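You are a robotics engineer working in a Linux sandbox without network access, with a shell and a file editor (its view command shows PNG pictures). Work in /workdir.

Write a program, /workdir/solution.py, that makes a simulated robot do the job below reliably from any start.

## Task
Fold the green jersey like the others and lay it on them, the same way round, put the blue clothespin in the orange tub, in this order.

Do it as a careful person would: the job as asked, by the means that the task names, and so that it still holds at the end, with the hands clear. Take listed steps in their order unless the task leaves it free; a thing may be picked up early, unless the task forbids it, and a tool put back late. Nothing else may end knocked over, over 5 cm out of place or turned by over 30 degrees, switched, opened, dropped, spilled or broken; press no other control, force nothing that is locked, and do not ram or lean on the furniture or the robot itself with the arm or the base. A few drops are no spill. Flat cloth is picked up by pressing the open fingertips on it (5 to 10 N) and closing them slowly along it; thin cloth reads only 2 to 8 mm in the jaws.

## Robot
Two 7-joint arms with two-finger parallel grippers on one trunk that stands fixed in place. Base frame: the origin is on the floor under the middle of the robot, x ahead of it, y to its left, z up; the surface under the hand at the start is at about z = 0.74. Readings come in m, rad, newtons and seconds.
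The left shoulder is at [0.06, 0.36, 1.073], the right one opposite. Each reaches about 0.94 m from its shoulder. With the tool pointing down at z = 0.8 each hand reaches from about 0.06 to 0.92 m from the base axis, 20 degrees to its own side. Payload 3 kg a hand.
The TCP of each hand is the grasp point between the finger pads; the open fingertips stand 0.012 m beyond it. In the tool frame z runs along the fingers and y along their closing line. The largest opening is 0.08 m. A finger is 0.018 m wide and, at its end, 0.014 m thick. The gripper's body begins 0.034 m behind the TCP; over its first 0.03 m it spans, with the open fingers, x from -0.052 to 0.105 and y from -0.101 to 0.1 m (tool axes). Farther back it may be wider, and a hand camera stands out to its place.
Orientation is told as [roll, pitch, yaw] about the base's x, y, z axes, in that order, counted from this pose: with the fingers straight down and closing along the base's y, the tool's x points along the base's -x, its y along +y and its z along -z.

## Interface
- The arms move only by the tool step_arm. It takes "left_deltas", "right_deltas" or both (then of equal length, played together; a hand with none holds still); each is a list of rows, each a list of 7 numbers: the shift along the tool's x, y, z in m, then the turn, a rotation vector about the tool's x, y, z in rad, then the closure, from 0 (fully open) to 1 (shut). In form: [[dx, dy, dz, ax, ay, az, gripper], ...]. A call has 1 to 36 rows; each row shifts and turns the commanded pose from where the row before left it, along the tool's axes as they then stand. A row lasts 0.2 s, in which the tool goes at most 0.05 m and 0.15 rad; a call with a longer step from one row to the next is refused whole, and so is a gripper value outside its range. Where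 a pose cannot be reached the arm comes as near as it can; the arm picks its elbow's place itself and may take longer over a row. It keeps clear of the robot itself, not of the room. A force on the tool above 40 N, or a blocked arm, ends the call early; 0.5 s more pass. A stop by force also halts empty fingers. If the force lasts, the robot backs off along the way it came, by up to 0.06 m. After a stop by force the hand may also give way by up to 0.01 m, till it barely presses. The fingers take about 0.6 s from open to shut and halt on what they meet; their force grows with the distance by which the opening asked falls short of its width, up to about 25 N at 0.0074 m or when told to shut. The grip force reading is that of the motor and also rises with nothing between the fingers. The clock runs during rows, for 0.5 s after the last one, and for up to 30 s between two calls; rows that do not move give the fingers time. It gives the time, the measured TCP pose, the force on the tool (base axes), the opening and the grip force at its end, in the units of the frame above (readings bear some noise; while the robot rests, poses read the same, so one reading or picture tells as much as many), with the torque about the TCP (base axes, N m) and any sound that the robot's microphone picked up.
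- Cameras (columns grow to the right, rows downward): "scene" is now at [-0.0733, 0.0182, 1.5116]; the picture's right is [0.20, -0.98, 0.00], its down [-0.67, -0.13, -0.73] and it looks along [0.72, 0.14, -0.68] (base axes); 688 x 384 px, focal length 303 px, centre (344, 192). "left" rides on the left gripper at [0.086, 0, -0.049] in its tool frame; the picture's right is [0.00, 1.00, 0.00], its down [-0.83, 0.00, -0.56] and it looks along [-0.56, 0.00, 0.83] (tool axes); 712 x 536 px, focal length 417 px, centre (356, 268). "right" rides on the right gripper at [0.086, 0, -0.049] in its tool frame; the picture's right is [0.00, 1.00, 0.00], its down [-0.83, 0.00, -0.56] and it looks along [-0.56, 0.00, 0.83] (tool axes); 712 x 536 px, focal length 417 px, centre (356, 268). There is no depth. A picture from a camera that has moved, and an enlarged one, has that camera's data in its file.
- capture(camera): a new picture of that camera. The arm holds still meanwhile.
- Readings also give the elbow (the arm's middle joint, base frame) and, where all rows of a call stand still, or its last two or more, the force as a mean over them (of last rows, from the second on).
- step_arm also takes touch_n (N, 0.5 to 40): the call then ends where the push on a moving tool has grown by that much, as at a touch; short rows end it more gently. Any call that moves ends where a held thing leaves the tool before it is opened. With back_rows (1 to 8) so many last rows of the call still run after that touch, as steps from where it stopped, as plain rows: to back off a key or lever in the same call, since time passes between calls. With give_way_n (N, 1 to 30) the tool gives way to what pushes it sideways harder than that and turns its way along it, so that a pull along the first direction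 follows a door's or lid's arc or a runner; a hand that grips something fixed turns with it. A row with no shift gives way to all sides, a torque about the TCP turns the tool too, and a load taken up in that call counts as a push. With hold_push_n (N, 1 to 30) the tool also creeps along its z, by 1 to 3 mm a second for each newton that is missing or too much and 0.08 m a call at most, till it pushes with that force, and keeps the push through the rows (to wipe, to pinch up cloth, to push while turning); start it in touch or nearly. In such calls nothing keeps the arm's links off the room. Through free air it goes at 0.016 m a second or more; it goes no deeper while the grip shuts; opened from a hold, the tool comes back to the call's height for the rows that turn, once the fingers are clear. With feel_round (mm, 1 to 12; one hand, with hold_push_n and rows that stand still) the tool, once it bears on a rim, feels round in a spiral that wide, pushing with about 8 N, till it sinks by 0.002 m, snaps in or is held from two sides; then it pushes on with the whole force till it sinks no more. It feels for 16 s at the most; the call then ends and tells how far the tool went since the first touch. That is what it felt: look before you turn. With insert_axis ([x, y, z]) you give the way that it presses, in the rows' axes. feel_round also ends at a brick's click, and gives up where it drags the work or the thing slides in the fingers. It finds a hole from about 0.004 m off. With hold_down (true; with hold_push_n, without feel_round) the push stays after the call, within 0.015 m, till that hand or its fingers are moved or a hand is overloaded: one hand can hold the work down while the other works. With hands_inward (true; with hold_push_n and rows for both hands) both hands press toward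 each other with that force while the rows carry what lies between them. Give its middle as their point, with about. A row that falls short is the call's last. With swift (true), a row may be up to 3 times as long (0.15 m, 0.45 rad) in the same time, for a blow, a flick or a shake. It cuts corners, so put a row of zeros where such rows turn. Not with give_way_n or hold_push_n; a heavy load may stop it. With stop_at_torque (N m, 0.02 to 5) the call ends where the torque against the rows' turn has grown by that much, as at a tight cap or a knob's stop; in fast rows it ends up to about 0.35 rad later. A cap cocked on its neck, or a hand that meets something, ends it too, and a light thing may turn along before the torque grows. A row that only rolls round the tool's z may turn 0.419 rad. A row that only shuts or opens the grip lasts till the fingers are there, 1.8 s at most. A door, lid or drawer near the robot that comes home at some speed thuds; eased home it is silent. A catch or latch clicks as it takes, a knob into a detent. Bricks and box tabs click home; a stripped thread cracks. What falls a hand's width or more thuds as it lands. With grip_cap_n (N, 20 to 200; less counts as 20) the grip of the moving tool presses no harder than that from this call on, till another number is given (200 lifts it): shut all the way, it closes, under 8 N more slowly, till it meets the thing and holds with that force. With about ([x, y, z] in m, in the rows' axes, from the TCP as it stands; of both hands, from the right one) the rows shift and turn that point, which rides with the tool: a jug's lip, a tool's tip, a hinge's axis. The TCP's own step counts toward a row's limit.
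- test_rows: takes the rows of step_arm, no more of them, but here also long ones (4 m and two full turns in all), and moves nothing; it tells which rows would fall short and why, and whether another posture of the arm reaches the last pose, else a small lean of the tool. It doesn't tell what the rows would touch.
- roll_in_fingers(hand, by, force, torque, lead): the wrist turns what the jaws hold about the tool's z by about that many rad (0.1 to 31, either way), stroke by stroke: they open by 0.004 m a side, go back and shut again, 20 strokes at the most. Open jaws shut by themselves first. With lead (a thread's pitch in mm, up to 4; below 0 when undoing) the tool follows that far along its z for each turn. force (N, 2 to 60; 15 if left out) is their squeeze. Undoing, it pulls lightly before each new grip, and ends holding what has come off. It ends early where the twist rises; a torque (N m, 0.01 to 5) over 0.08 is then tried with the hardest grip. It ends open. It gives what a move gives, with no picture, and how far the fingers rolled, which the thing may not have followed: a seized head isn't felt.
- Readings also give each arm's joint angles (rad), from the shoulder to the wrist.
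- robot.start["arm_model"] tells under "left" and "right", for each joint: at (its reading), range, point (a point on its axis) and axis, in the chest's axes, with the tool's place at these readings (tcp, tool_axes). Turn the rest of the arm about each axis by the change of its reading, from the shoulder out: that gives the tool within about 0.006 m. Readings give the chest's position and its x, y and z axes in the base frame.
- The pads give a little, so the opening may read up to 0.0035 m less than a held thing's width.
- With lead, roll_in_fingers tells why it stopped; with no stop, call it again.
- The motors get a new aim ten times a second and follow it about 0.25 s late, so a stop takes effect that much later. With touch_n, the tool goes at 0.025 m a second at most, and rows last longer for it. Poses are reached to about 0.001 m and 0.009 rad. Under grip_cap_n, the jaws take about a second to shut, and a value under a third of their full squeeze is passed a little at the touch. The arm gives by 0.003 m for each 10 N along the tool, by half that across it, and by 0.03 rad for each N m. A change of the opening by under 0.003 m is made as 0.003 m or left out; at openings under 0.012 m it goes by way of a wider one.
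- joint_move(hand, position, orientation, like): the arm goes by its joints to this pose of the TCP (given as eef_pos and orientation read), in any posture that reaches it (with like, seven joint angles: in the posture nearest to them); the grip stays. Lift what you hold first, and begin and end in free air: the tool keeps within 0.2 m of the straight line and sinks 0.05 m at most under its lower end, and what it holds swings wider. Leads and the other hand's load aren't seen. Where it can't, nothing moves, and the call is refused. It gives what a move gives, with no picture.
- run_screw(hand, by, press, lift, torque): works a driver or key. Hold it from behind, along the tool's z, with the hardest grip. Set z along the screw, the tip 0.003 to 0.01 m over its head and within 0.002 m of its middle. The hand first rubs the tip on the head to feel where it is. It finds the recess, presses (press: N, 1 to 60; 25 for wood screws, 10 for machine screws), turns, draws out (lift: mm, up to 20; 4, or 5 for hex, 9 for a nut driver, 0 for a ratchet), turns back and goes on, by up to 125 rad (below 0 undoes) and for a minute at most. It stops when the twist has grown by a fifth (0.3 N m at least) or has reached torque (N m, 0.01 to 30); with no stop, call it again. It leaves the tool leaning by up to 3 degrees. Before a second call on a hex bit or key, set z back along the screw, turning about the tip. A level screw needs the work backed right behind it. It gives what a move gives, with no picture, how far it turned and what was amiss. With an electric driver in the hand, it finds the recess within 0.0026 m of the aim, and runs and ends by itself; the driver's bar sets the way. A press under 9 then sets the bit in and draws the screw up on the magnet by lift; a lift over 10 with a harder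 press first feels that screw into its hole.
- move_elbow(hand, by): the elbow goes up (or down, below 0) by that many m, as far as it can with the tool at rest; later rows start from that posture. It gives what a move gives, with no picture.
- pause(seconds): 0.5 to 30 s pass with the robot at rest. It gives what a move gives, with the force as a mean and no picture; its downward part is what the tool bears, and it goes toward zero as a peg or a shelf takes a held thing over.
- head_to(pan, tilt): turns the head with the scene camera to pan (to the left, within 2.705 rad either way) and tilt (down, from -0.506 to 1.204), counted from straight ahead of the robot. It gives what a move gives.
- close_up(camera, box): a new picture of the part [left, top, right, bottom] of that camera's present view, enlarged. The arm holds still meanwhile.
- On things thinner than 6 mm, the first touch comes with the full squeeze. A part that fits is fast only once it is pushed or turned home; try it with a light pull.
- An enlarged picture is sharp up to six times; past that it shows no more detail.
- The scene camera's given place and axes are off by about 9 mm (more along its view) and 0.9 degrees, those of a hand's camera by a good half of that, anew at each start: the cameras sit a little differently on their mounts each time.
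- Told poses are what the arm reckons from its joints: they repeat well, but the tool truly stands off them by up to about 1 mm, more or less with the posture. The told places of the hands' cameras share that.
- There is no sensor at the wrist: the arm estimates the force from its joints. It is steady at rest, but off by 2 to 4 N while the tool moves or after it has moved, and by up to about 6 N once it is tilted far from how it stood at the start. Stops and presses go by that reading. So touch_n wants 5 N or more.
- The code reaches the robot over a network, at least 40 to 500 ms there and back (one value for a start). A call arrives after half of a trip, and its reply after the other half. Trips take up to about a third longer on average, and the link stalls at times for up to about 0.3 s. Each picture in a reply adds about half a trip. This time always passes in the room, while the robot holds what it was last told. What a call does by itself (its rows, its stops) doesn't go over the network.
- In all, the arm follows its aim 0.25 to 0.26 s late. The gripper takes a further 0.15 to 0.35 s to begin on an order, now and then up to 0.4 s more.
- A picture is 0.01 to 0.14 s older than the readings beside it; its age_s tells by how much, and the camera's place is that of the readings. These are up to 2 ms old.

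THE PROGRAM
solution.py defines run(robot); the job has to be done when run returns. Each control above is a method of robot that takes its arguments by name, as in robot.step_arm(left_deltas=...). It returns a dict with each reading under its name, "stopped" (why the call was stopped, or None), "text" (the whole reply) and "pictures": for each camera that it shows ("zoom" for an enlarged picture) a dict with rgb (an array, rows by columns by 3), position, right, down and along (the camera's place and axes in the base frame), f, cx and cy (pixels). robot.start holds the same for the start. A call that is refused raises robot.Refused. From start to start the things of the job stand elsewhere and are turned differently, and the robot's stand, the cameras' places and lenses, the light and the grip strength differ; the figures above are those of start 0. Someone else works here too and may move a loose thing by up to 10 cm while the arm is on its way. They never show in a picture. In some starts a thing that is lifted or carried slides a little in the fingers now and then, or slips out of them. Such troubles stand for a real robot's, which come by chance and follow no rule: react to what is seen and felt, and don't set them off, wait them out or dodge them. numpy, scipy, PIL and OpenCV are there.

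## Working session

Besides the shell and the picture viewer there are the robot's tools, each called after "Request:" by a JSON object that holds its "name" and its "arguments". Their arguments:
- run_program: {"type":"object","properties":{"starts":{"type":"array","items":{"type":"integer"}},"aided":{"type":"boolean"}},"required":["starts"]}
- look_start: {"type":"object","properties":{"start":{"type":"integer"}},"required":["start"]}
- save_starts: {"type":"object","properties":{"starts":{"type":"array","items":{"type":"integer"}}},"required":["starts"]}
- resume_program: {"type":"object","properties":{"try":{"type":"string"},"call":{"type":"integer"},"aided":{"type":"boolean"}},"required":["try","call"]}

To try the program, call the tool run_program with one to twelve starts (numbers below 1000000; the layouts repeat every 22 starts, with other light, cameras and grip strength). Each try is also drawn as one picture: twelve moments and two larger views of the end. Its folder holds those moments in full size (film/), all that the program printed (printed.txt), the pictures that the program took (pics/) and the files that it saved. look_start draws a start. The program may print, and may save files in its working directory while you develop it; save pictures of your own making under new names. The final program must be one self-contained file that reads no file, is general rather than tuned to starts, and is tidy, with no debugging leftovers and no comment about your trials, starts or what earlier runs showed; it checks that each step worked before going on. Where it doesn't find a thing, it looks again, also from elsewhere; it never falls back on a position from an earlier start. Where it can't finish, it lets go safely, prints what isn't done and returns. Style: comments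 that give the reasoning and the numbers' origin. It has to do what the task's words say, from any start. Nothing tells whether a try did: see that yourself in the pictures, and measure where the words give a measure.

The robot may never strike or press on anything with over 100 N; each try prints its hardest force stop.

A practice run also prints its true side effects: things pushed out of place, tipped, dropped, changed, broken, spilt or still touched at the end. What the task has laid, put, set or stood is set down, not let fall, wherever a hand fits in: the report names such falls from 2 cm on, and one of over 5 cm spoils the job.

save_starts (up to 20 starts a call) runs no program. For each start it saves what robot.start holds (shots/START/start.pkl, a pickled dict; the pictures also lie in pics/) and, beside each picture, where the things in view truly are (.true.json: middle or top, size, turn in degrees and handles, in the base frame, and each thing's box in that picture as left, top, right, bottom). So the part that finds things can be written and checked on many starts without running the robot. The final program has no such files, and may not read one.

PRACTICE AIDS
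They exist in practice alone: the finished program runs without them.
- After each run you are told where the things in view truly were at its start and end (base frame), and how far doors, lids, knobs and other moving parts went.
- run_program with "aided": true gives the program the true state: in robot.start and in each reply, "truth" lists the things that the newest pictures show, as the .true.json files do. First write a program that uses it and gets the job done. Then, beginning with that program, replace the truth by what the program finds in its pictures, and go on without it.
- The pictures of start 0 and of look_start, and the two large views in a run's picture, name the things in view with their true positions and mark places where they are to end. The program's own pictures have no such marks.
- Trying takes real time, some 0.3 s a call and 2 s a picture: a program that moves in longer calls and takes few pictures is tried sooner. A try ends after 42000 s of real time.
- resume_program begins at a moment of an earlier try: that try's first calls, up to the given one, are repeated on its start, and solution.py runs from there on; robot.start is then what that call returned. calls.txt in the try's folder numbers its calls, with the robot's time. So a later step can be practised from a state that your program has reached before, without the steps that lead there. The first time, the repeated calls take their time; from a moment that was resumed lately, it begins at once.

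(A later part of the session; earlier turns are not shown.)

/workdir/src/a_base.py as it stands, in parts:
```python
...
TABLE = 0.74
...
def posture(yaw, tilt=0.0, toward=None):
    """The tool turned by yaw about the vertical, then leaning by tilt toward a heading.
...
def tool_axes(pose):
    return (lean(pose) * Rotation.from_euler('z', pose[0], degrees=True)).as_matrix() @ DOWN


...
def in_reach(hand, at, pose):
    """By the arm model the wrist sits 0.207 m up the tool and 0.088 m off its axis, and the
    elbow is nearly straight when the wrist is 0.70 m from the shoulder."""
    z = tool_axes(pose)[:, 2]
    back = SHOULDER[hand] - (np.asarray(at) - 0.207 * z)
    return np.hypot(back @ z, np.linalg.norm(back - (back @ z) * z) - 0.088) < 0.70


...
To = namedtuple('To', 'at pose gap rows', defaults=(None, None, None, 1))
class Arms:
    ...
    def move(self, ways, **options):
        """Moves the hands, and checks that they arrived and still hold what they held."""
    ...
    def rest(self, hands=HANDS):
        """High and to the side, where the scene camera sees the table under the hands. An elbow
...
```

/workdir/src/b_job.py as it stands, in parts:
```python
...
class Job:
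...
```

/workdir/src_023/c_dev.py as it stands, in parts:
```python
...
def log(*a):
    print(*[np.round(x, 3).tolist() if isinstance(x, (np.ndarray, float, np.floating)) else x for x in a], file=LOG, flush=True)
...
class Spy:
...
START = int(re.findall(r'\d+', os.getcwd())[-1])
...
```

Request:
{"name": "run_program", "arguments": {"starts": [13,35,57,79,101,123,145,167,189,211,233,255], "aided": true}}

```text
start 13: the program ran to its end; ended at 88 s after 24 calls; force stops 0; side effects: none; picture: runs/024_start13/film.png
truly, at the start (base frame, m): green soccer jersey middle [0.737, -0.436, 0.766], its own corners (two of the hem, then the upper outer ends) [[0.693, -0.476, 0.746], [0.702, -0.424, 0.742], [0.757, -0.464, 0.741], [0.686, -0.299, 0.747]], the middle of its top edge [0.761, -0.386, 0.742], 20% lying open; blue clothespin middle [0.722, -0.023, 0.748], turned -95.0 degrees; pin tub top [0.66, -0.169, 0.744], turned -82.0 degrees; orange tub middle [0.66, -0.169, 0.76], turned -82.0 degrees; yellow clothespin middle [0.683, -0.165, 0.752], turned -86.0 degrees
truly, at the end (base frame, m): green soccer jersey middle [0.737, -0.436, 0.766], its own corners (two of the hem, then the upper outer ends) [[0.693, -0.476, 0.746], [0.702, -0.424, 0.742], [0.757, -0.464, 0.741], [0.686, -0.299, 0.747]], the middle of its top edge [0.761, -0.386, 0.742], 20% lying open; blue clothespin middle [0.722, -0.023, 0.748], turned -95.0 degrees; pin tub top [0.66, -0.169, 0.744], turned -82.0 degrees; yellow clothespin middle [0.683, -0.165, 0.752], turned -86.0 degrees; orange tub middle [0.66, -0.169, 0.76], turned -82.0 degrees

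start 35: the program ran to its end; ended at 96 s after 29 calls; force stops 0; side effects: none; picture: runs/024_start35/film.png
truly, at the start (base frame, m): green soccer jersey middle [0.737, -0.436, 0.766], its own corners (two of the hem, then the upper outer ends) [[0.693, -0.476, 0.746], [0.702, -0.424, 0.742], [0.757, -0.464, 0.741], [0.686, -0.299, 0.747]], the middle of its top edge [0.761, -0.386, 0.742], 20% lying open; blue clothespin middle [0.722, -0.023, 0.748], turned -95.0 degrees; pin tub top [0.66, -0.169, 0.744], turned -82.0 degrees; orange tub middle [0.66, -0.169, 0.76], turned -82.0 degrees; yellow clothespin middle [0.683, -0.165, 0.752], turned -86.0 degrees
truly, at the end (base frame, m): green soccer jersey middle [0.737, -0.436, 0.766], its own corners (two of the hem, then the upper outer ends) [[0.693, -0.476, 0.746], [0.702, -0.424, 0.742], [0.757, -0.464, 0.741], [0.686, -0.299, 0.747]], the middle of its top edge [0.761, -0.386, 0.742], 20% lying open; blue clothespin middle [0.722, -0.023, 0.748], turned -95.0 degrees; pin tub top [0.66, -0.169, 0.744], turned -82.0 degrees

start 57: the program ran to its end; ended at 98 s after 28 calls; force stops 0; side effects: none; picture: runs/024_start57/film.png
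truly, at the start (base frame, m): green soccer jersey middle [0.737, -0.436, 0.766], its own corners (two of the hem, then the upper outer ends) [[0.693, -0.476, 0.746], [0.702, -0.424, 0.742], [0.757, -0.464, 0.741], [0.686, -0.299, 0.747]], the middle of its top edge [0.761, -0.386, 0.742], 20% lying open; blue clothespin middle [0.722, -0.023, 0.748], turned -95.0 degrees; pin tub top [0.66, -0.169, 0.744], turned -82.0 degrees
truly, at the end (base frame, m): green soccer jersey middle [0.737, -0.436, 0.766], its own corners (two of the hem, then the upper outer ends) [[0.693, -0.476, 0.746], [0.702, -0.424, 0.742], [0.757, -0.464, 0.741], [0.686, -0.299, 0.747]], the middle of its top edge [0.761, -0.386, 0.742], 20% lying open; blue clothespin middle [0.722, -0.023, 0.748], turned -95.0 degrees; pin tub top [0.66, -0.169, 0.744], turned -82.0 degrees

start 79: the program ran to its end; ended at 109 s after 32 calls; force stops 0; side effects: none; picture: runs/024_start79/film.png
truly, at the start (base frame, m): green soccer jersey middle [0.737, -0.436, 0.766], its own corners (two of the hem, then the upper outer ends) [[0.693, -0.476, 0.746], [0.702, -0.424, 0.742], [0.757, -0.464, 0.741], [0.686, -0.299, 0.747]], the middle of its top edge [0.761, -0.386, 0.742], 20% lying open; blue clothespin middle [0.722, -0.023, 0.748], turned -95.0 degrees; pin tub top [0.66, -0.169, 0.744], turned -82.0 degrees; orange tub middle [0.66, -0.169, 0.76], turned -82.0 degrees; yellow clothespin middle [0.683, -0.165, 0.752], turned -86.0 degrees
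truly, at the end (base frame, m): green soccer jersey middle [0.737, -0.436, 0.766], its own corners (two of the hem, then the upper outer ends) [[0.693, -0.476, 0.746], [0.702, -0.424, 0.742], [0.757, -0.464, 0.741], [0.686, -0.299, 0.747]], the middle of its top edge [0.761, -0.386, 0.742], 20% lying open; blue clothespin middle [0.722, -0.023, 0.748], turned -95.0 degrees; pin tub top [0.66, -0.169, 0.744], turned -82.0 degrees; yellow clothespin middle [0.683, -0.165, 0.752], turned -86.0 degrees; orange tub middle [0.66, -0.169, 0.76], turned -82.0 degrees

start 101: the program ran to its end; ended at 107 s after 32 calls; force stops 0; side effects: none; picture: runs/024_start101/film.png
truly, at the start (base frame, m): green soccer jersey middle [0.737, -0.436, 0.766], its own corners (two of the hem, then the upper outer ends) [[0.693, -0.476, 0.746], [0.702, -0.424, 0.742], [0.757, -0.464, 0.741], [0.686, -0.299, 0.747]], the middle of its top edge [0.761, -0.386, 0.742], 20% lying open; blue clothespin middle [0.722, -0.023, 0.748], turned -95.0 degrees; pin tub top [0.66, -0.169, 0.744], turned -82.0 degrees; orange tub middle [0.66, -0.169, 0.76], turned -82.0 degrees; yellow clothespin middle [0.683, -0.165, 0.752], turned -86.0 degrees
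truly, at the end (base frame, m): green soccer jersey middle [0.737, -0.436, 0.766], its own corners (two of the hem, then the upper outer ends) [[0.693, -0.476, 0.746], [0.702, -0.424, 0.742], [0.757, -0.464, 0.741], [0.686, -0.299, 0.747]], the middle of its top edge [0.761, -0.386, 0.742], 20% lying open; blue clothespin middle [0.722, -0.023, 0.748], turned -95.0 degrees; pin tub top [0.66, -0.169, 0.744], turned -82.0 degrees; yellow clothespin middle [0.683, -0.165, 0.752], turned -86.0 degrees; orange tub middle [0.66, -0.169, 0.76], turned -82.0 degrees

start 123: the program ran to its end; ended at 101 s after 30 calls; force stops 0; side effects: none; picture: runs/024_start123/film.png
truly, at the start (base frame, m): green soccer jersey middle [0.737, -0.436, 0.766], its own corners (two of the hem, then the upper outer ends) [[0.693, -0.476, 0.746], [0.702, -0.424, 0.742], [0.757, -0.464, 0.741], [0.686, -0.299, 0.747]], the middle of its top edge [0.761, -0.386, 0.742], 20% lying open; blue clothespin middle [0.722, -0.023, 0.748], turned -95.0 degrees; pin tub top [0.66, -0.169, 0.744], turned -82.0 degrees
truly, at the end (base frame, m): green soccer jersey middle [0.737, -0.436, 0.766], its own corners (two of the hem, then the upper outer ends) [[0.693, -0.476, 0.746], [0.702, -0.424, 0.742], [0.757, -0.464, 0.741], [0.686, -0.299, 0.747]], the middle of its top edge [0.761, -0.386, 0.742], 20% lying open; blue clothespin middle [0.722, -0.023, 0.748], turned -95.0 degrees; pin tub top [0.66, -0.169, 0.744], turned -82.0 degrees; yellow clothespin middle [0.683, -0.165, 0.752], turned -86.0 degrees; orange tub middle [0.66, -0.169, 0.76], turned -82.0 degrees

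start 145: the program ran to its end; ended at 96 s after 30 calls; force stops 0; side effects: none; picture: runs/024_start145/film.png
truly, at the start (base frame, m): green soccer jersey middle [0.737, -0.436, 0.766], its own corners (two of the hem, then the upper outer ends) [[0.693, -0.476, 0.746], [0.702, -0.424, 0.742], [0.757, -0.464, 0.741], [0.686, -0.299, 0.747]], the middle of its top edge [0.761, -0.386, 0.742], 20% lying open; blue clothespin middle [0.722, -0.023, 0.748], turned -95.0 degrees; pin tub top [0.66, -0.169, 0.744], turned -82.0 degrees; orange tub middle [0.66, -0.169, 0.76], turned -82.0 degrees; yellow clothespin middle [0.683, -0.165, 0.752], turned -86.0 degrees
truly, at the end (base frame, m): green soccer jersey middle [0.737, -0.436, 0.766], its own corners (two of the hem, then the upper outer ends) [[0.693, -0.476, 0.746], [0.702, -0.424, 0.742], [0.757, -0.464, 0.741], [0.686, -0.299, 0.747]], the middle of its top edge [0.761, -0.386, 0.742], 20% lying open; blue clothespin middle [0.722, -0.023, 0.748], turned -95.0 degrees; pin tub top [0.66, -0.169, 0.744], turned -82.0 degrees; yellow clothespin middle [0.683, -0.165, 0.752], turned -86.0 degrees; orange tub middle [0.66, -0.169, 0.76], turned -82.0 degrees

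start 167: the program ran to its end; ended at 98 s after 30 calls; force stops 0; side effects: none; picture: runs/024_start167/film.png
truly, at the start (base frame, m): green soccer jersey middle [0.737, -0.436, 0.766], its own corners (two of the hem, then the upper outer ends) [[0.693, -0.476, 0.746], [0.702, -0.424, 0.742], [0.757, -0.464, 0.741], [0.686, -0.299, 0.747]], the middle of its top edge [0.761, -0.386, 0.742], 20% lying open; blue clothespin middle [0.722, -0.023, 0.748], turned -95.0 degrees; pin tub top [0.66, -0.169, 0.744], turned -82.0 degrees; orange tub middle [0.66, -0.169, 0.76], turned -82.0 degrees; yellow clothespin middle [0.683, -0.165, 0.752], turned -86.0 degrees
truly, at the end (base frame, m): green soccer jersey middle [0.737, -0.436, 0.766], its own corners (two of the hem, then the upper outer ends) [[0.693, -0.476, 0.746], [0.702, -0.424, 0.742], [0.757, -0.464, 0.741], [0.686, -0.299, 0.747]], the middle of its top edge [0.761, -0.386, 0.742], 20% lying open; blue clothespin middle [0.722, -0.023, 0.748], turned -95.0 degrees; pin tub top [0.66, -0.169, 0.744], turned -82.0 degrees; yellow clothespin middle [0.683, -0.165, 0.752], turned -86.0 degrees; orange tub middle [0.66, -0.169, 0.76], turned -82.0 degrees

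start 189: the program ran to its end; ended at 94 s after 30 calls; force stops 0; side effects: none; picture: runs/024_start189/film.png
truly, at the start (base frame, m): green soccer jersey middle [0.737, -0.436, 0.766], its own corners (two of the hem, then the upper outer ends) [[0.693, -0.476, 0.746], [0.702, -0.424, 0.742], [0.757, -0.464, 0.741], [0.686, -0.299, 0.747]], the middle of its top edge [0.761, -0.386, 0.742], 20% lying open; blue clothespin middle [0.722, -0.023, 0.748], turned -95.0 degrees; pin tub top [0.66, -0.169, 0.744], turned -82.0 degrees
truly, at the end (base frame, m): green soccer jersey middle [0.737, -0.436, 0.766], its own corners (two of the hem, then the upper outer ends) [[0.693, -0.476, 0.746], [0.702, -0.424, 0.742], [0.757, -0.464, 0.741], [0.686, -0.299, 0.747]], the middle of its top edge [0.761, -0.386, 0.742], 20% lying open; blue clothespin middle [0.722, -0.023, 0.748], turned -95.0 degrees; pin tub top [0.66, -0.169, 0.744], turned -82.0 degrees; yellow clothespin middle [0.683, -0.165, 0.752], turned -86.0 degrees; orange tub middle [0.66, -0.169, 0.76], turned -82.0 degrees

start 211: the program ran to its end; ended at 98 s after 30 calls; force stops 0; side effects: none; picture: runs/024_start211/film.png
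truly, at the start (base frame, m): green soccer jersey middle [0.737, -0.436, 0.766], its own corners (two of the hem, then the upper outer ends) [[0.693, -0.476, 0.746], [0.702, -0.424, 0.742], [0.757, -0.464, 0.741], [0.686, -0.299, 0.747]], the middle of its top edge [0.761, -0.386, 0.742], 20% lying open; blue clothespin middle [0.722, -0.023, 0.748], turned -95.0 degrees; pin tub top [0.66, -0.169, 0.744], turned -82.0 degrees; orange tub middle [0.66, -0.169, 0.76], turned -82.0 degrees; yellow clothespin middle [0.683, -0.165, 0.752], turned -86.0 degrees
truly, at the end (base frame, m): green soccer jersey middle [0.737, -0.436, 0.766], its own corners (two of the hem, then the upper outer ends) [[0.693, -0.476, 0.746], [0.702, -0.424, 0.742], [0.757, -0.464, 0.741], [0.686, -0.299, 0.747]], the middle of its top edge [0.761, -0.386, 0.742], 20% lying open; blue clothespin middle [0.722, -0.023, 0.748], turned -95.0 degrees; pin tub top [0.66, -0.169, 0.744], turned -82.0 degrees; yellow clothespin middle [0.683, -0.165, 0.752], turned -86.0 degrees; orange tub middle [0.66, -0.169, 0.76], turned -82.0 degrees

start 233: the program ran to its end; ended at 63 s after 20 calls; force stops 0; side effects: none; picture: runs/024_start233/film.png
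truly, at the start (base frame, m): green soccer jersey middle [0.737, -0.436, 0.766], its own corners (two of the hem, then the upper outer ends) [[0.693, -0.476, 0.746], [0.702, -0.424, 0.742], [0.757, -0.464, 0.741], [0.686, -0.299, 0.747]], the middle of its top edge [0.761, -0.386, 0.742], 20% lying open; blue clothespin middle [0.722, -0.023, 0.748], turned -95.0 degrees; pin tub top [0.66, -0.169, 0.744], turned -82.0 degrees; orange tub middle [0.66, -0.169, 0.76], turned -82.0 degrees
truly, at the end (base frame, m): green soccer jersey middle [0.737, -0.436, 0.766], its own corners (two of the hem, then the upper outer ends) [[0.693, -0.476, 0.746], [0.702, -0.424, 0.742], [0.757, -0.464, 0.741], [0.686, -0.299, 0.747]], the middle of its top edge [0.761, -0.386, 0.742], 20% lying open; blue clothespin middle [0.722, -0.023, 0.748], turned -95.0 degrees; pin tub top [0.66, -0.169, 0.744], turned -82.0 degrees; orange tub middle [0.66, -0.169, 0.76], turned -82.0 degrees; yellow clothespin middle [0.683, -0.165, 0.752], turned -86.0 degrees

start 255: the program ran to its end; ended at 80 s after 24 calls; force stops 0; side effects: none; picture: runs/024_start255/film.png
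truly, at the start (base frame, m): green soccer jersey middle [0.737, -0.436, 0.766], its own corners (two of the hem, then the upper outer ends) [[0.693, -0.476, 0.746], [0.702, -0.424, 0.742], [0.757, -0.464, 0.741], [0.686, -0.299, 0.747]], the middle of its top edge [0.761, -0.386, 0.742], 20% lying open; blue clothespin middle [0.722, -0.023, 0.748], turned -95.0 degrees; pin tub top [0.66, -0.169, 0.744], turned -82.0 degrees; orange tub middle [0.66, -0.169, 0.76], turned -82.0 degrees; yellow clothespin middle [0.683, -0.165, 0.752], turned -86.0 degrees
truly, at the end (base frame, m): green soccer jersey middle [0.737, -0.436, 0.766], its own corners (two of the hem, then the upper outer ends) [[0.693, -0.476, 0.746], [0.702, -0.424, 0.742], [0.757, -0.464, 0.741], [0.686, -0.299, 0.747]], the middle of its top edge [0.761, -0.386, 0.742], 20% lying open; blue clothespin middle [0.722, -0.023, 0.748], turned -95.0 degrees; pin tub top [0.66, -0.169, 0.744], turned -82.0 degrees
```

```bash
cd /workdir; for s in 13 35 57 79 101 123 145 167 189 211 233 255; do echo "== $s $(grep CASE runs/024_start$s/log.txt)"; grep -h "out of reach\|SETBACK\|Error\|joint_move" runs/024_start$s/log.txt | sed 's/F\[[^]]*\]//g; s/gap [0-9.]*//g; s/real [0-9]* //; s/out of reach, approached as far as the arm can//' | cut -c1-330 | head -5; done
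```

```text
== 13 CASE 0.56 -0.24 0.2 0 0
#5 take_shoulders/pinch   t 15.3 | l n9 [0.7565, 0.2115, 0.8743]   q[0.2, 0.7, 0.0, 1.5, -0.0, 0.9, -2.9] | r n9 [0.5948, 0.2121, 0.9138]   q[0.7, 0.7, 0.2, 1.5, -1.0, 0.5, -1.8] !! None ['left hand : row 5 (row 5: the arm would meet the other arm; short by 0.028 m and 0.0 rad)', 'right hand out of reach, approached as far as th
SETBACK the left hand fell short of its aim
== 35 CASE 0.56 -0.32 0.2 0.03 0
#15 fold_in_half/rest joint_move  t 45.2
#17 side_view/look   t 54.3 | r n17 [0.7753, -0.6869, 1.1179]   q[-0.4, 1.0, -0.1, 0.5, 0.1, 1.6, -1.8] !! None ['right hand : row 17 (row 17: the arm is stretched; short by 0.005 m and 0.0 rad)']
#24 take_bundle/pinch   t 81.8 | l n8 [0.7748, -0.0228, 0.8712]   q[0.0, 1.2, 0.9, 1.1, -1.0, 1.0, -2.6] | r n8 [0.6174, -0.0226, 0.8604]   q[0.8, 0.5, -0.3, 2.1, -0.8, 0.2, 1.3] !! None ['left hand : row 4 (row 4: the arm would meet the other arm; short by 0.012 m and 0.0 rad)']
SETBACK the left hand fell short of its aim
#28 _run_code/rest joint_move  t 94.3
== 57 CASE 0.56 -0.32 0.19 0.03 -5
#15 fold_in_half/rest joint_move  t 49.1
#24 take_bundle/pinch   t 85.5 | l n8 [0.7614, -0.0297, 0.8943]   q[0.1, 1.1, 0.8, 1.1, -0.8, 1.1, -2.6] | r n8 [0.6157, -0.0164, 0.8606]   q[0.6, 0.5, -0.0, 2.0, -1.0, 0.3, 1.6] !! None ['left hand : row 4 (row 4: the arm would meet the other arm; short by 0.035 m and 0.0 rad)']
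SETBACK the left hand fell short of its aim
#28 _run_code/rest joint_move  t 97.8
== 79 CASE 0.57 -0.32 0.2 0.02 5
#15 fold_in_half/rest joint_move  t 44.4
#31 lay_on_pile/rest joint_move  t 104.3
== 101 CASE 0.56 -0.32 0.225 0.03 0
#15 fold_in_half/rest joint_move  t 42.7
#31 lay_on_pile/rest joint_move  t 102.2
== 123 CASE 0.56 -0.24 0.19 -0.015 0
== 145 CASE 0.51 -0.24 0.19 0 0
== 167 CASE 0.51 -0.34 0.19 0.03 -5
== 189 CASE 0.51 -0.12 0.19 0.03 0
== 211 CASE 0.51 -0.24 0.225 0.03 5
#16 side_view/look   t 46.0 | r n16 [0.7746, -0.6865, 1.1192]   q[-0.4, 1.0, -0.2, 0.4, 0.2, 1.6, -1.8] !! None ['right hand : row 16 (row 16: the arm is stretched; short by 0.005 m and 0.0 rad)']
== 233 CASE 0.5 -0.24 0.18 0 0
#15 fold_in_half/rest joint_move  t 41.7
SETBACK the right hand fell short of its aim
SETBACK the left hand fell short of its aim
== 255 CASE 0.56 -0.24 0.18 0.0 -8
#15 fold_in_half/rest joint_move  t 42.4
#17 side_view/look   t 51.8 | r n17 [0.7763, -0.6836, 1.1166]   q[-0.4, 1.0, -0.1, 0.5, 0.1, 1.6, -1.8] !! None ['right hand : row 17 (row 17: the arm is stretched; short by 0.007 m and 0.017 rad)']
#22 lay_on_pile/take_bundle   t 73.4 | l n23 [0.7225, -0.0114, 1.1251]   q[0.4, 1.0, 0.3, 0.4, -0.3, 1.7, -2.6] | r n23 [0.5946, -0.2621, 1.0007]   q[0.1, 0.1, 0.0, 2.2, -0.0, 0.9, 0.2] !! None ['left hand : row 23 (row 23: the arm is stretched; short by 0.022 m and 0.14 rad)']
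SETBACK the left hand fell short of its aim
```

```bash
cd /workdir; cat > src/p_dry.py <<'E'

def run(robot):
    spy = Spy(robot); J = Job(spy); A = J.arms; k = START // 22
    def long_rows(h, way):
        p, R, out = A.at(h), tool_axes(A.pose(h)), []
        for at, pose in way:
            R2 = tool_axes(pose); out.append(np.r_[R.T @ (np.array(at) - p), Rotation.from_matrix(R.T @ R2).as_rotvec(), 0.2].tolist()); p, R = np.array(at), R2
        return out
    A.rest()
    xl, yl = [(0.775, -0.02), (0.795, -0.02), (0.74, -0.07)][k % 3]
    elbow = [0, 0, 0.15, -0.15][k // 3]
    twists = [(0, 45), (20, 70), (0, 30), (0, 30)][k // 3]
    A.move({'left': [To([xl - 0.03, yl + 0.02, 0.98], posture(-180))], 'right': [To([xl - 0.18, yl - 0.25, 0.93], posture(0))]})
    if elbow:
        with suppress(robot.Refused): A.readings = spy.move_elbow(hand='left', by=elbow)
    log('CASE', xl, yl, elbow, np.array(A.readings['left_elbow']))
    for twist in twists:
        L = next((p for p in [posture(-180 - twist, t, -twist) for t in range(0, 37, 3)] if in_reach('left', [xl, yl, TABLE], p)), None)
        if L is None: continue
        for name, R in (('30', posture(0, 30)), ('40', posture(0, 40)), ('30/+25', posture(25, 30)), ('40/+25', posture(25, 40)), ('30/-20', posture(-20, 30))):
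            lo, hi, why = 0.10, 0.228, ''
            for _ in range(5):
                s = (lo + hi) / 2
                r = robot.test_rows(left_deltas=long_rows('left', [([xl, yl, 0.98], L), ([xl, yl, 0.98], L), ([xl, yl, 0.79], L), ([xl, yl, 0.755], L)]),
                                    right_deltas=long_rows('right', [([xl - s, yl - 0.1, 0.87], R), ([xl - s, yl, 0.82], R), ([xl - s, yl, 0.79], R), ([xl - s, yl, 0.755], R)]))
                if 'short' in r['text'] and 'would' in r['text'] and 'row' in r['text'] and 'meet' in r['text']: lo, why = s, r['text']
                else: hi, ok = s, r['text']
            log('SEP', 'twist', twist, 'tilt', round(np.hypot(*L[1:])), 'right', name, 'min sep', round(hi, 3))
        log('TEXT', why[:300].replace('\n', ' '), '|||', ok[:200].replace('\n', ' '))
E
./make.sh c_dev.py p_dry.py
```

```text
1650 /workdir/solution.py
```

Request:
{"name": "run_program", "arguments": {"starts": [13,35,57,79,101,123,145,167,189,211,233,255], "aided": true}}

```text
start 13: the program ran to its end; ended at 28 s after 52 calls; force stops 0; side effects: none; picture: runs/025_start13/film.png
truly, at the start (base frame, m): green soccer jersey middle [0.737, -0.436, 0.766], its own corners (two of the hem, then the upper outer ends) [[0.693, -0.476, 0.746], [0.702, -0.424, 0.742], [0.757, -0.464, 0.741], [0.686, -0.299, 0.747]], the middle of its top edge [0.761, -0.386, 0.742], 20% lying open; blue clothespin middle [0.722, -0.023, 0.748], turned -95.0 degrees; pin tub top [0.66, -0.169, 0.744], turned -82.0 degrees; orange tub middle [0.66, -0.169, 0.76], turned -82.0 degrees; yellow clothespin middle [0.683, -0.165, 0.752], turned -86.0 degrees
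truly, at the end (base frame, m): green soccer jersey middle [0.737, -0.436, 0.766], its own corners (two of the hem, then the upper outer ends) [[0.693, -0.476, 0.746], [0.702, -0.424, 0.742], [0.757, -0.464, 0.741], [0.686, -0.299, 0.747]], the middle of its top edge [0.761, -0.386, 0.742], 20% lying open; blue clothespin middle [0.722, -0.023, 0.748], turned -95.0 degrees; pin tub top [0.66, -0.169, 0.744], turned -82.0 degrees; orange tub middle [0.66, -0.169, 0.76], turned -82.0 degrees; yellow clothespin middle [0.683, -0.165, 0.752], turned -86.0 degrees

start 35: the program ran to its end; ended at 22 s after 52 calls; force stops 0; side effects: none; picture: runs/025_start35/film.png
truly, at the start (base frame, m): green soccer jersey middle [0.737, -0.436, 0.766], its own corners (two of the hem, then the upper outer ends) [[0.693, -0.476, 0.746], [0.702, -0.424, 0.742], [0.757, -0.464, 0.741], [0.686, -0.299, 0.747]], the middle of its top edge [0.761, -0.386, 0.742], 20% lying open; blue clothespin middle [0.722, -0.023, 0.748], turned -95.0 degrees; pin tub top [0.66, -0.169, 0.744], turned -82.0 degrees; orange tub middle [0.66, -0.169, 0.76], turned -82.0 degrees; yellow clothespin middle [0.683, -0.165, 0.752], turned -86.0 degrees
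truly, at the end (base frame, m): green soccer jersey middle [0.737, -0.436, 0.766], its own corners (two of the hem, then the upper outer ends) [[0.693, -0.476, 0.746], [0.702, -0.424, 0.742], [0.757, -0.464, 0.741], [0.686, -0.299, 0.747]], the middle of its top edge [0.761, -0.386, 0.742], 20% lying open; blue clothespin middle [0.722, -0.023, 0.748], turned -95.0 degrees; pin tub top [0.66, -0.169, 0.744], turned -82.0 degrees; orange tub middle [0.66, -0.169, 0.76], turned -82.0 degrees; yellow clothespin middle [0.683, -0.165, 0.752], turned -86.0 degrees

start 57: the program ran to its end; ended at 21 s after 52 calls; force stops 0; side effects: none; picture: runs/025_start57/film.png
truly, at the start (base frame, m): green soccer jersey middle [0.737, -0.436, 0.766], its own corners (two of the hem, then the upper outer ends) [[0.693, -0.476, 0.746], [0.702, -0.424, 0.742], [0.757, -0.464, 0.741], [0.686, -0.299, 0.747]], the middle of its top edge [0.761, -0.386, 0.742], 20% lying open; blue clothespin middle [0.722, -0.023, 0.748], turned -95.0 degrees; pin tub top [0.66, -0.169, 0.744], turned -82.0 degrees
truly, at the end (base frame, m): green soccer jersey middle [0.737, -0.436, 0.766], its own corners (two of the hem, then the upper outer ends) [[0.693, -0.476, 0.746], [0.702, -0.424, 0.742], [0.757, -0.464, 0.741], [0.686, -0.299, 0.747]], the middle of its top edge [0.761, -0.386, 0.742], 20% lying open; blue clothespin middle [0.722, -0.023, 0.748], turned -95.0 degrees; pin tub top [0.66, -0.169, 0.744], turned -82.0 degrees; orange tub middle [0.66, -0.169, 0.76], turned -82.0 degrees; yellow clothespin middle [0.683, -0.165, 0.752], turned -86.0 degrees

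start 79: the program ran to its end; ended at 14 s after 52 calls; force stops 0; side effects: none; picture: runs/025_start79/film.png
truly, at the start (base frame, m): green soccer jersey middle [0.737, -0.436, 0.766], its own corners (two of the hem, then the upper outer ends) [[0.693, -0.476, 0.746], [0.702, -0.424, 0.742], [0.757, -0.464, 0.741], [0.686, -0.299, 0.747]], the middle of its top edge [0.761, -0.386, 0.742], 20% lying open; blue clothespin middle [0.722, -0.023, 0.748], turned -95.0 degrees; pin tub top [0.66, -0.169, 0.744], turned -82.0 degrees; orange tub middle [0.66, -0.169, 0.76], turned -82.0 degrees; yellow clothespin middle [0.683, -0.165, 0.752], turned -86.0 degrees
truly, at the end (base frame, m): green soccer jersey middle [0.737, -0.436, 0.766], its own corners (two of the hem, then the upper outer ends) [[0.693, -0.476, 0.746], [0.702, -0.424, 0.742], [0.757, -0.464, 0.741], [0.686, -0.299, 0.747]], the middle of its top edge [0.761, -0.386, 0.742], 20% lying open; blue clothespin middle [0.722, -0.023, 0.748], turned -95.0 degrees; pin tub top [0.66, -0.169, 0.744], turned -82.0 degrees; orange tub middle [0.66, -0.169, 0.76], turned -82.0 degrees; yellow clothespin middle [0.683, -0.165, 0.752], turned -86.0 degrees

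start 101: the program ran to its end; ended at 18 s after 52 calls; force stops 0; side effects: none; picture: runs/025_start101/film.png
truly, at the start (base frame, m): green soccer jersey middle [0.737, -0.436, 0.766], its own corners (two of the hem, then the upper outer ends) [[0.693, -0.476, 0.746], [0.702, -0.424, 0.742], [0.757, -0.464, 0.741], [0.686, -0.299, 0.747]], the middle of its top edge [0.761, -0.386, 0.742], 20% lying open; blue clothespin middle [0.722, -0.023, 0.748], turned -95.0 degrees; pin tub top [0.66, -0.169, 0.744], turned -82.0 degrees; orange tub middle [0.66, -0.169, 0.76], turned -82.0 degrees; yellow clothespin middle [0.683, -0.165, 0.752], turned -86.0 degrees
truly, at the end (base frame, m): green soccer jersey middle [0.737, -0.436, 0.766], its own corners (two of the hem, then the upper outer ends) [[0.693, -0.476, 0.746], [0.702, -0.424, 0.742], [0.757, -0.464, 0.741], [0.686, -0.299, 0.747]], the middle of its top edge [0.761, -0.386, 0.742], 20% lying open; blue clothespin middle [0.722, -0.023, 0.748], turned -95.0 degrees; pin tub top [0.66, -0.169, 0.744], turned -82.0 degrees; orange tub middle [0.66, -0.169, 0.76], turned -82.0 degrees; yellow clothespin middle [0.683, -0.165, 0.752], turned -86.0 degrees

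start 123: the program ran to its end; ended at 18 s after 52 calls; force stops 0; side effects: none; picture: runs/025_start123/film.png
truly, at the start (base frame, m): green soccer jersey middle [0.737, -0.436, 0.766], its own corners (two of the hem, then the upper outer ends) [[0.693, -0.476, 0.746], [0.702, -0.424, 0.742], [0.757, -0.464, 0.741], [0.686, -0.299, 0.747]], the middle of its top edge [0.761, -0.386, 0.742], 20% lying open; blue clothespin middle [0.722, -0.023, 0.748], turned -95.0 degrees; pin tub top [0.66, -0.169, 0.744], turned -82.0 degrees
truly, at the end (base frame, m): green soccer jersey middle [0.737, -0.436, 0.766], its own corners (two of the hem, then the upper outer ends) [[0.693, -0.476, 0.746], [0.702, -0.424, 0.742], [0.757, -0.464, 0.741], [0.686, -0.299, 0.747]], the middle of its top edge [0.761, -0.386, 0.742], 20% lying open; blue clothespin middle [0.722, -0.023, 0.748], turned -95.0 degrees; pin tub top [0.66, -0.169, 0.744], turned -82.0 degrees; orange tub middle [0.66, -0.169, 0.76], turned -82.0 degrees; yellow clothespin middle [0.683, -0.165, 0.752], turned -86.0 degrees

start 145: the program ran to its end; ended at 16 s after 53 calls; force stops 0; side effects: none; picture: runs/025_start145/film.png
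truly, at the start (base frame, m): green soccer jersey middle [0.737, -0.436, 0.766], its own corners (two of the hem, then the upper outer ends) [[0.693, -0.476, 0.746], [0.702, -0.424, 0.742], [0.757, -0.464, 0.741], [0.686, -0.299, 0.747]], the middle of its top edge [0.761, -0.386, 0.742], 20% lying open; blue clothespin middle [0.722, -0.023, 0.748], turned -95.0 degrees; pin tub top [0.66, -0.169, 0.744], turned -82.0 degrees; orange tub middle [0.66, -0.169, 0.76], turned -82.0 degrees; yellow clothespin middle [0.683, -0.165, 0.752], turned -86.0 degrees
truly, at the end (base frame, m): green soccer jersey middle [0.737, -0.436, 0.766], its own corners (two of the hem, then the upper outer ends) [[0.693, -0.476, 0.746], [0.702, -0.424, 0.742], [0.757, -0.464, 0.741], [0.686, -0.299, 0.747]], the middle of its top edge [0.761, -0.386, 0.742], 20% lying open; blue clothespin middle [0.722, -0.023, 0.748], turned -95.0 degrees; pin tub top [0.66, -0.169, 0.744], turned -82.0 degrees; orange tub middle [0.66, -0.169, 0.76], turned -82.0 degrees; yellow clothespin middle [0.683, -0.165, 0.752], turned -86.0 degrees

start 167: the program ran to its end; ended at 16 s after 53 calls; force stops 0; side effects: none; picture: runs/025_start167/film.png
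truly, at the start (base frame, m): green soccer jersey middle [0.737, -0.436, 0.766], its own corners (two of the hem, then the upper outer ends) [[0.693, -0.476, 0.746], [0.702, -0.424, 0.742], [0.757, -0.464, 0.741], [0.686, -0.299, 0.747]], the middle of its top edge [0.761, -0.386, 0.742], 20% lying open; blue clothespin middle [0.722, -0.023, 0.748], turned -95.0 degrees; pin tub top [0.66, -0.169, 0.744], turned -82.0 degrees; orange tub middle [0.66, -0.169, 0.76], turned -82.0 degrees; yellow clothespin middle [0.683, -0.165, 0.752], turned -86.0 degrees
truly, at the end (base frame, m): green soccer jersey middle [0.737, -0.436, 0.766], its own corners (two of the hem, then the upper outer ends) [[0.693, -0.476, 0.746], [0.702, -0.424, 0.742], [0.757, -0.464, 0.741], [0.686, -0.299, 0.747]], the middle of its top edge [0.761, -0.386, 0.742], 20% lying open; blue clothespin middle [0.722, -0.023, 0.748], turned -95.0 degrees; pin tub top [0.66, -0.169, 0.744], turned -82.0 degrees; orange tub middle [0.66, -0.169, 0.76], turned -82.0 degrees; yellow clothespin middle [0.683, -0.165, 0.752], turned -86.0 degrees

start 189: the program ran to its end; ended at 13 s after 53 calls; force stops 0; side effects: none; picture: runs/025_start189/film.png
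truly, at the start (base frame, m): green soccer jersey middle [0.737, -0.436, 0.766], its own corners (two of the hem, then the upper outer ends) [[0.693, -0.476, 0.746], [0.702, -0.424, 0.742], [0.757, -0.464, 0.741], [0.686, -0.299, 0.747]], the middle of its top edge [0.761, -0.386, 0.742], 20% lying open; blue clothespin middle [0.722, -0.023, 0.748], turned -95.0 degrees; pin tub top [0.66, -0.169, 0.744], turned -82.0 degrees
truly, at the end (base frame, m): green soccer jersey middle [0.737, -0.436, 0.766], its own corners (two of the hem, then the upper outer ends) [[0.693, -0.476, 0.746], [0.702, -0.424, 0.742], [0.757, -0.464, 0.741], [0.686, -0.299, 0.747]], the middle of its top edge [0.761, -0.386, 0.742], 20% lying open; blue clothespin middle [0.722, -0.023, 0.748], turned -95.0 degrees; pin tub top [0.66, -0.169, 0.744], turned -82.0 degrees; orange tub middle [0.66, -0.169, 0.76], turned -82.0 degrees; yellow clothespin middle [0.683, -0.165, 0.752], turned -86.0 degrees

start 211: the program ran to its end; ended at 19 s after 53 calls; force stops 0; side effects: none; picture: runs/025_start211/film.png
truly, at the start (base frame, m): green soccer jersey middle [0.737, -0.436, 0.766], its own corners (two of the hem, then the upper outer ends) [[0.693, -0.476, 0.746], [0.702, -0.424, 0.742], [0.757, -0.464, 0.741], [0.686, -0.299, 0.747]], the middle of its top edge [0.761, -0.386, 0.742], 20% lying open; blue clothespin middle [0.722, -0.023, 0.748], turned -95.0 degrees; pin tub top [0.66, -0.169, 0.744], turned -82.0 degrees; orange tub middle [0.66, -0.169, 0.76], turned -82.0 degrees; yellow clothespin middle [0.683, -0.165, 0.752], turned -86.0 degrees
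truly, at the end (base frame, m): green soccer jersey middle [0.737, -0.436, 0.766], its own corners (two of the hem, then the upper outer ends) [[0.693, -0.476, 0.746], [0.702, -0.424, 0.742], [0.757, -0.464, 0.741], [0.686, -0.299, 0.747]], the middle of its top edge [0.761, -0.386, 0.742], 20% lying open; blue clothespin middle [0.722, -0.023, 0.748], turned -95.0 degrees; pin tub top [0.66, -0.169, 0.744], turned -82.0 degrees; orange tub middle [0.66, -0.169, 0.76], turned -82.0 degrees; yellow clothespin middle [0.683, -0.165, 0.752], turned -86.0 degrees

start 233: the program ran to its end; ended at 25 s after 53 calls; force stops 0; side effects: none; picture: runs/025_start233/film.png
truly, at the start (base frame, m): green soccer jersey middle [0.737, -0.436, 0.766], its own corners (two of the hem, then the upper outer ends) [[0.693, -0.476, 0.746], [0.702, -0.424, 0.742], [0.757, -0.464, 0.741], [0.686, -0.299, 0.747]], the middle of its top edge [0.761, -0.386, 0.742], 20% lying open; blue clothespin middle [0.722, -0.023, 0.748], turned -95.0 degrees; pin tub top [0.66, -0.169, 0.744], turned -82.0 degrees; orange tub middle [0.66, -0.169, 0.76], turned -82.0 degrees
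truly, at the end (base frame, m): green soccer jersey middle [0.737, -0.436, 0.766], its own corners (two of the hem, then the upper outer ends) [[0.693, -0.476, 0.746], [0.702, -0.424, 0.742], [0.757, -0.464, 0.741], [0.686, -0.299, 0.747]], the middle of its top edge [0.761, -0.386, 0.742], 20% lying open; blue clothespin middle [0.722, -0.023, 0.748], turned -95.0 degrees; pin tub top [0.66, -0.169, 0.744], turned -82.0 degrees; orange tub middle [0.66, -0.169, 0.76], turned -82.0 degrees; yellow clothespin middle [0.683, -0.165, 0.752], turned -86.0 degrees

start 255: the program ran to its end; ended at 14 s after 53 calls; force stops 0; side effects: none; picture: runs/025_start255/film.png
truly, at the start (base frame, m): green soccer jersey middle [0.737, -0.436, 0.766], its own corners (two of the hem, then the upper outer ends) [[0.693, -0.476, 0.746], [0.702, -0.424, 0.742], [0.757, -0.464, 0.741], [0.686, -0.299, 0.747]], the middle of its top edge [0.761, -0.386, 0.742], 20% lying open; blue clothespin middle [0.722, -0.023, 0.748], turned -95.0 degrees; pin tub top [0.66, -0.169, 0.744], turned -82.0 degrees; orange tub middle [0.66, -0.169, 0.76], turned -82.0 degrees; yellow clothespin middle [0.683, -0.165, 0.752], turned -86.0 degrees
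truly, at the end (base frame, m): green soccer jersey middle [0.737, -0.436, 0.766], its own corners (two of the hem, then the upper outer ends) [[0.693, -0.476, 0.746], [0.702, -0.424, 0.742], [0.757, -0.464, 0.741], [0.686, -0.299, 0.747]], the middle of its top edge [0.761, -0.386, 0.742], 20% lying open; blue clothespin middle [0.722, -0.023, 0.748], turned -95.0 degrees; pin tub top [0.66, -0.169, 0.744], turned -82.0 degrees; orange tub middle [0.66, -0.169, 0.76], turned -82.0 degrees; yellow clothespin middle [0.683, -0.165, 0.752], turned -86.0 degrees
```

```bash
cd /workdir; for s in 13 35 57 79 101 123 145 167 189 211 233 255; do echo "== $s $(grep CASE runs/025_start$s/log.txt)"; grep -h "^SEP" runs/025_start$s/log.txt | awk '{k="twist "$3" tilt "$5; a[k]=a[k]"  "$7":"$10} END{for(k in a) print "   "k, a[k]}'; grep -h "Error\|SETB" runs/025_start$s/log.txt; done; grep -h TEXT runs/025_start13/log.txt
```

```text
== 13 CASE 0.775 -0.02 0 [0.325, 0.232, 1.213]
   twist 0 tilt 15   30:0.176  40:0.148  30/+25:0.164  40/+25:0.128  30/-20:0.188
   twist 45 tilt 12   30:0.148  40:0.112  30/+25:0.12  40/+25:0.104  30/-20:0.164
== 35 CASE 0.795 -0.02 0 [0.342, 0.226, 1.168]
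   twist 45 tilt 21   30:0.164  40:0.136  30/+25:0.124  40/+25:0.104  30/-20:0.184
   twist 0 tilt 21   30:0.2  40:0.176  30/+25:0.192  40/+25:0.16  30/-20:0.212
== 57 CASE 0.74 -0.07 0 [0.31, 0.213, 1.224]
   twist 45 tilt 12   30:0.136  40:0.104  30/+25:0.104  40/+25:0.104  30/-20:0.152
   twist 0 tilt 12   30:0.16  40:0.128  30/+25:0.144  40/+25:0.104  30/-20:0.172
== 79 CASE 0.775 -0.02 0 [0.326, 0.229, 1.21]
   twist 70 tilt 18   30:0.128  40:0.104  30/+25:0.104  40/+25:0.104  30/-20:0.148
   twist 20 tilt 12   30:0.16  40:0.132  30/+25:0.144  40/+25:0.104  30/-20:0.176
== 101 CASE 0.795 -0.02 0 [0.342, 0.222, 1.164]
   twist 70 tilt 27   30:0.116  40:0.104  30/+25:0.104  40/+25:0.104  30/-20:0.156
   twist 20 tilt 18   30:0.18  40:0.152  30/+25:0.164  40/+25:0.12  30/-20:0.196
== 123 CASE 0.74 -0.07 0 [0.31, 0.214, 1.225]
   twist 20 tilt 12   30:0.152  40:0.12  30/+25:0.132  40/+25:0.104  30/-20:0.168
   twist 70 tilt 12   30:0.116  40:0.104  30/+25:0.104  40/+25:0.104  30/-20:0.14
== 145 CASE 0.775 -0.02 0.15 [0.333, 0.249, 1.213]
   twist 0 tilt 15   30:0.176  40:0.152  30/+25:0.168  40/+25:0.128  30/-20:0.188
   twist 30 tilt 12   30:0.156  40:0.128  30/+25:0.136  40/+25:0.104  30/-20:0.172
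== 167 CASE 0.795 -0.02 0.15 [0.339, 0.23, 1.181]
   twist 30 tilt 18   30:0.172  40:0.148  30/+25:0.152  40/+25:0.104  30/-20:0.192
   twist 0 tilt 21   30:0.2  40:0.176  30/+25:0.192  40/+25:0.16  30/-20:0.212
== 189 CASE 0.74 -0.07 0.15 [0.323, 0.233, 1.218]
   twist 30 tilt 9   30:0.14  40:0.108  30/+25:0.12  40/+25:0.104  30/-20:0.156
   twist 0 tilt 12   30:0.16  40:0.128  30/+25:0.144  40/+25:0.104  30/-20:0.172
== 211 CASE 0.775 -0.02 -0.15 [0.378, 0.284, 1.078]
   twist 0 tilt 15   30:0.176  40:0.148  30/+25:0.164  40/+25:0.124  30/-20:0.188
   twist 30 tilt 12   30:0.156  40:0.124  30/+25:0.136  40/+25:0.104  30/-20:0.172
== 233 CASE 0.795 -0.02 -0.15 [0.367, 0.253, 1.109]
   twist 30 tilt 18   30:0.176  40:0.148  30/+25:0.156  40/+25:0.104  30/-20:0.192
   twist 0 tilt 21   30:0.2  40:0.176  30/+25:0.192  40/+25:0.16  30/-20:0.212
== 255 CASE 0.74 -0.07 -0.15 [0.374, 0.273, 1.087]
   twist 30 tilt 9   30:0.14  40:0.108  30/+25:0.116  40/+25:0.104  30/-20:0.156
   twist 0 tilt 12   30:0.16  40:0.128  30/+25:0.144  40/+25:0.104  30/-20:0.172
TEXT left hand would fall short: row 3, 4 (row 3: the arm would meet the other arm; short by 0.012 m and 0.0 rad; another posture of the arm reaches the last pose) ||| every row is in reach
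TEXT left hand would fall short: row 3, 4 (row 3: the arm would meet the other arm; short by 0.012 m and 0.0 rad; another posture of the arm reaches the last pose) ||| every row is in reach
```

```bash
cd /workdir; ls; ls src; wc src/*.py; cat make.sh
```

```text
__pycache__
exp6.py
lib.py
make.sh
pics
runs
shots
solution.py
src
src_014
src_015
src_019
src_022
src_023
start0
tools
view
a_base.py
b_job.py
c_dev.py
d_air.py
e_var.py
f_two.py
g_dev.py
h_probe.py
i_force.py
p_arms.py
p_dry.py
x.py
   618   3551  28636 src/a_base.py
   938   5919  52091 src/b_job.py
    65    489   3948 src/c_dev.py
    11     65    540 src/d_air.py
   117    918   6899 src/e_var.py
    73    473   4056 src/f_two.py
    29    186   1585 src/g_dev.py
    15    121   1074 src/h_probe.py
    23     93    830 src/i_force.py
    42    317   2214 src/p_arms.py
    29    275   2021 src/p_dry.py
     7     44    405 src/x.py
  1967  12451 104299 total
#!/bin/sh
# make.sh [extra files]: solution.py = core (+ development parts)
cd /workdir/src && cat a_base.py b_job.py "$@" > /workdir/solution.py && python3 -m py_compile /workdir/solution.py && wc -l /workdir/solution.py
```

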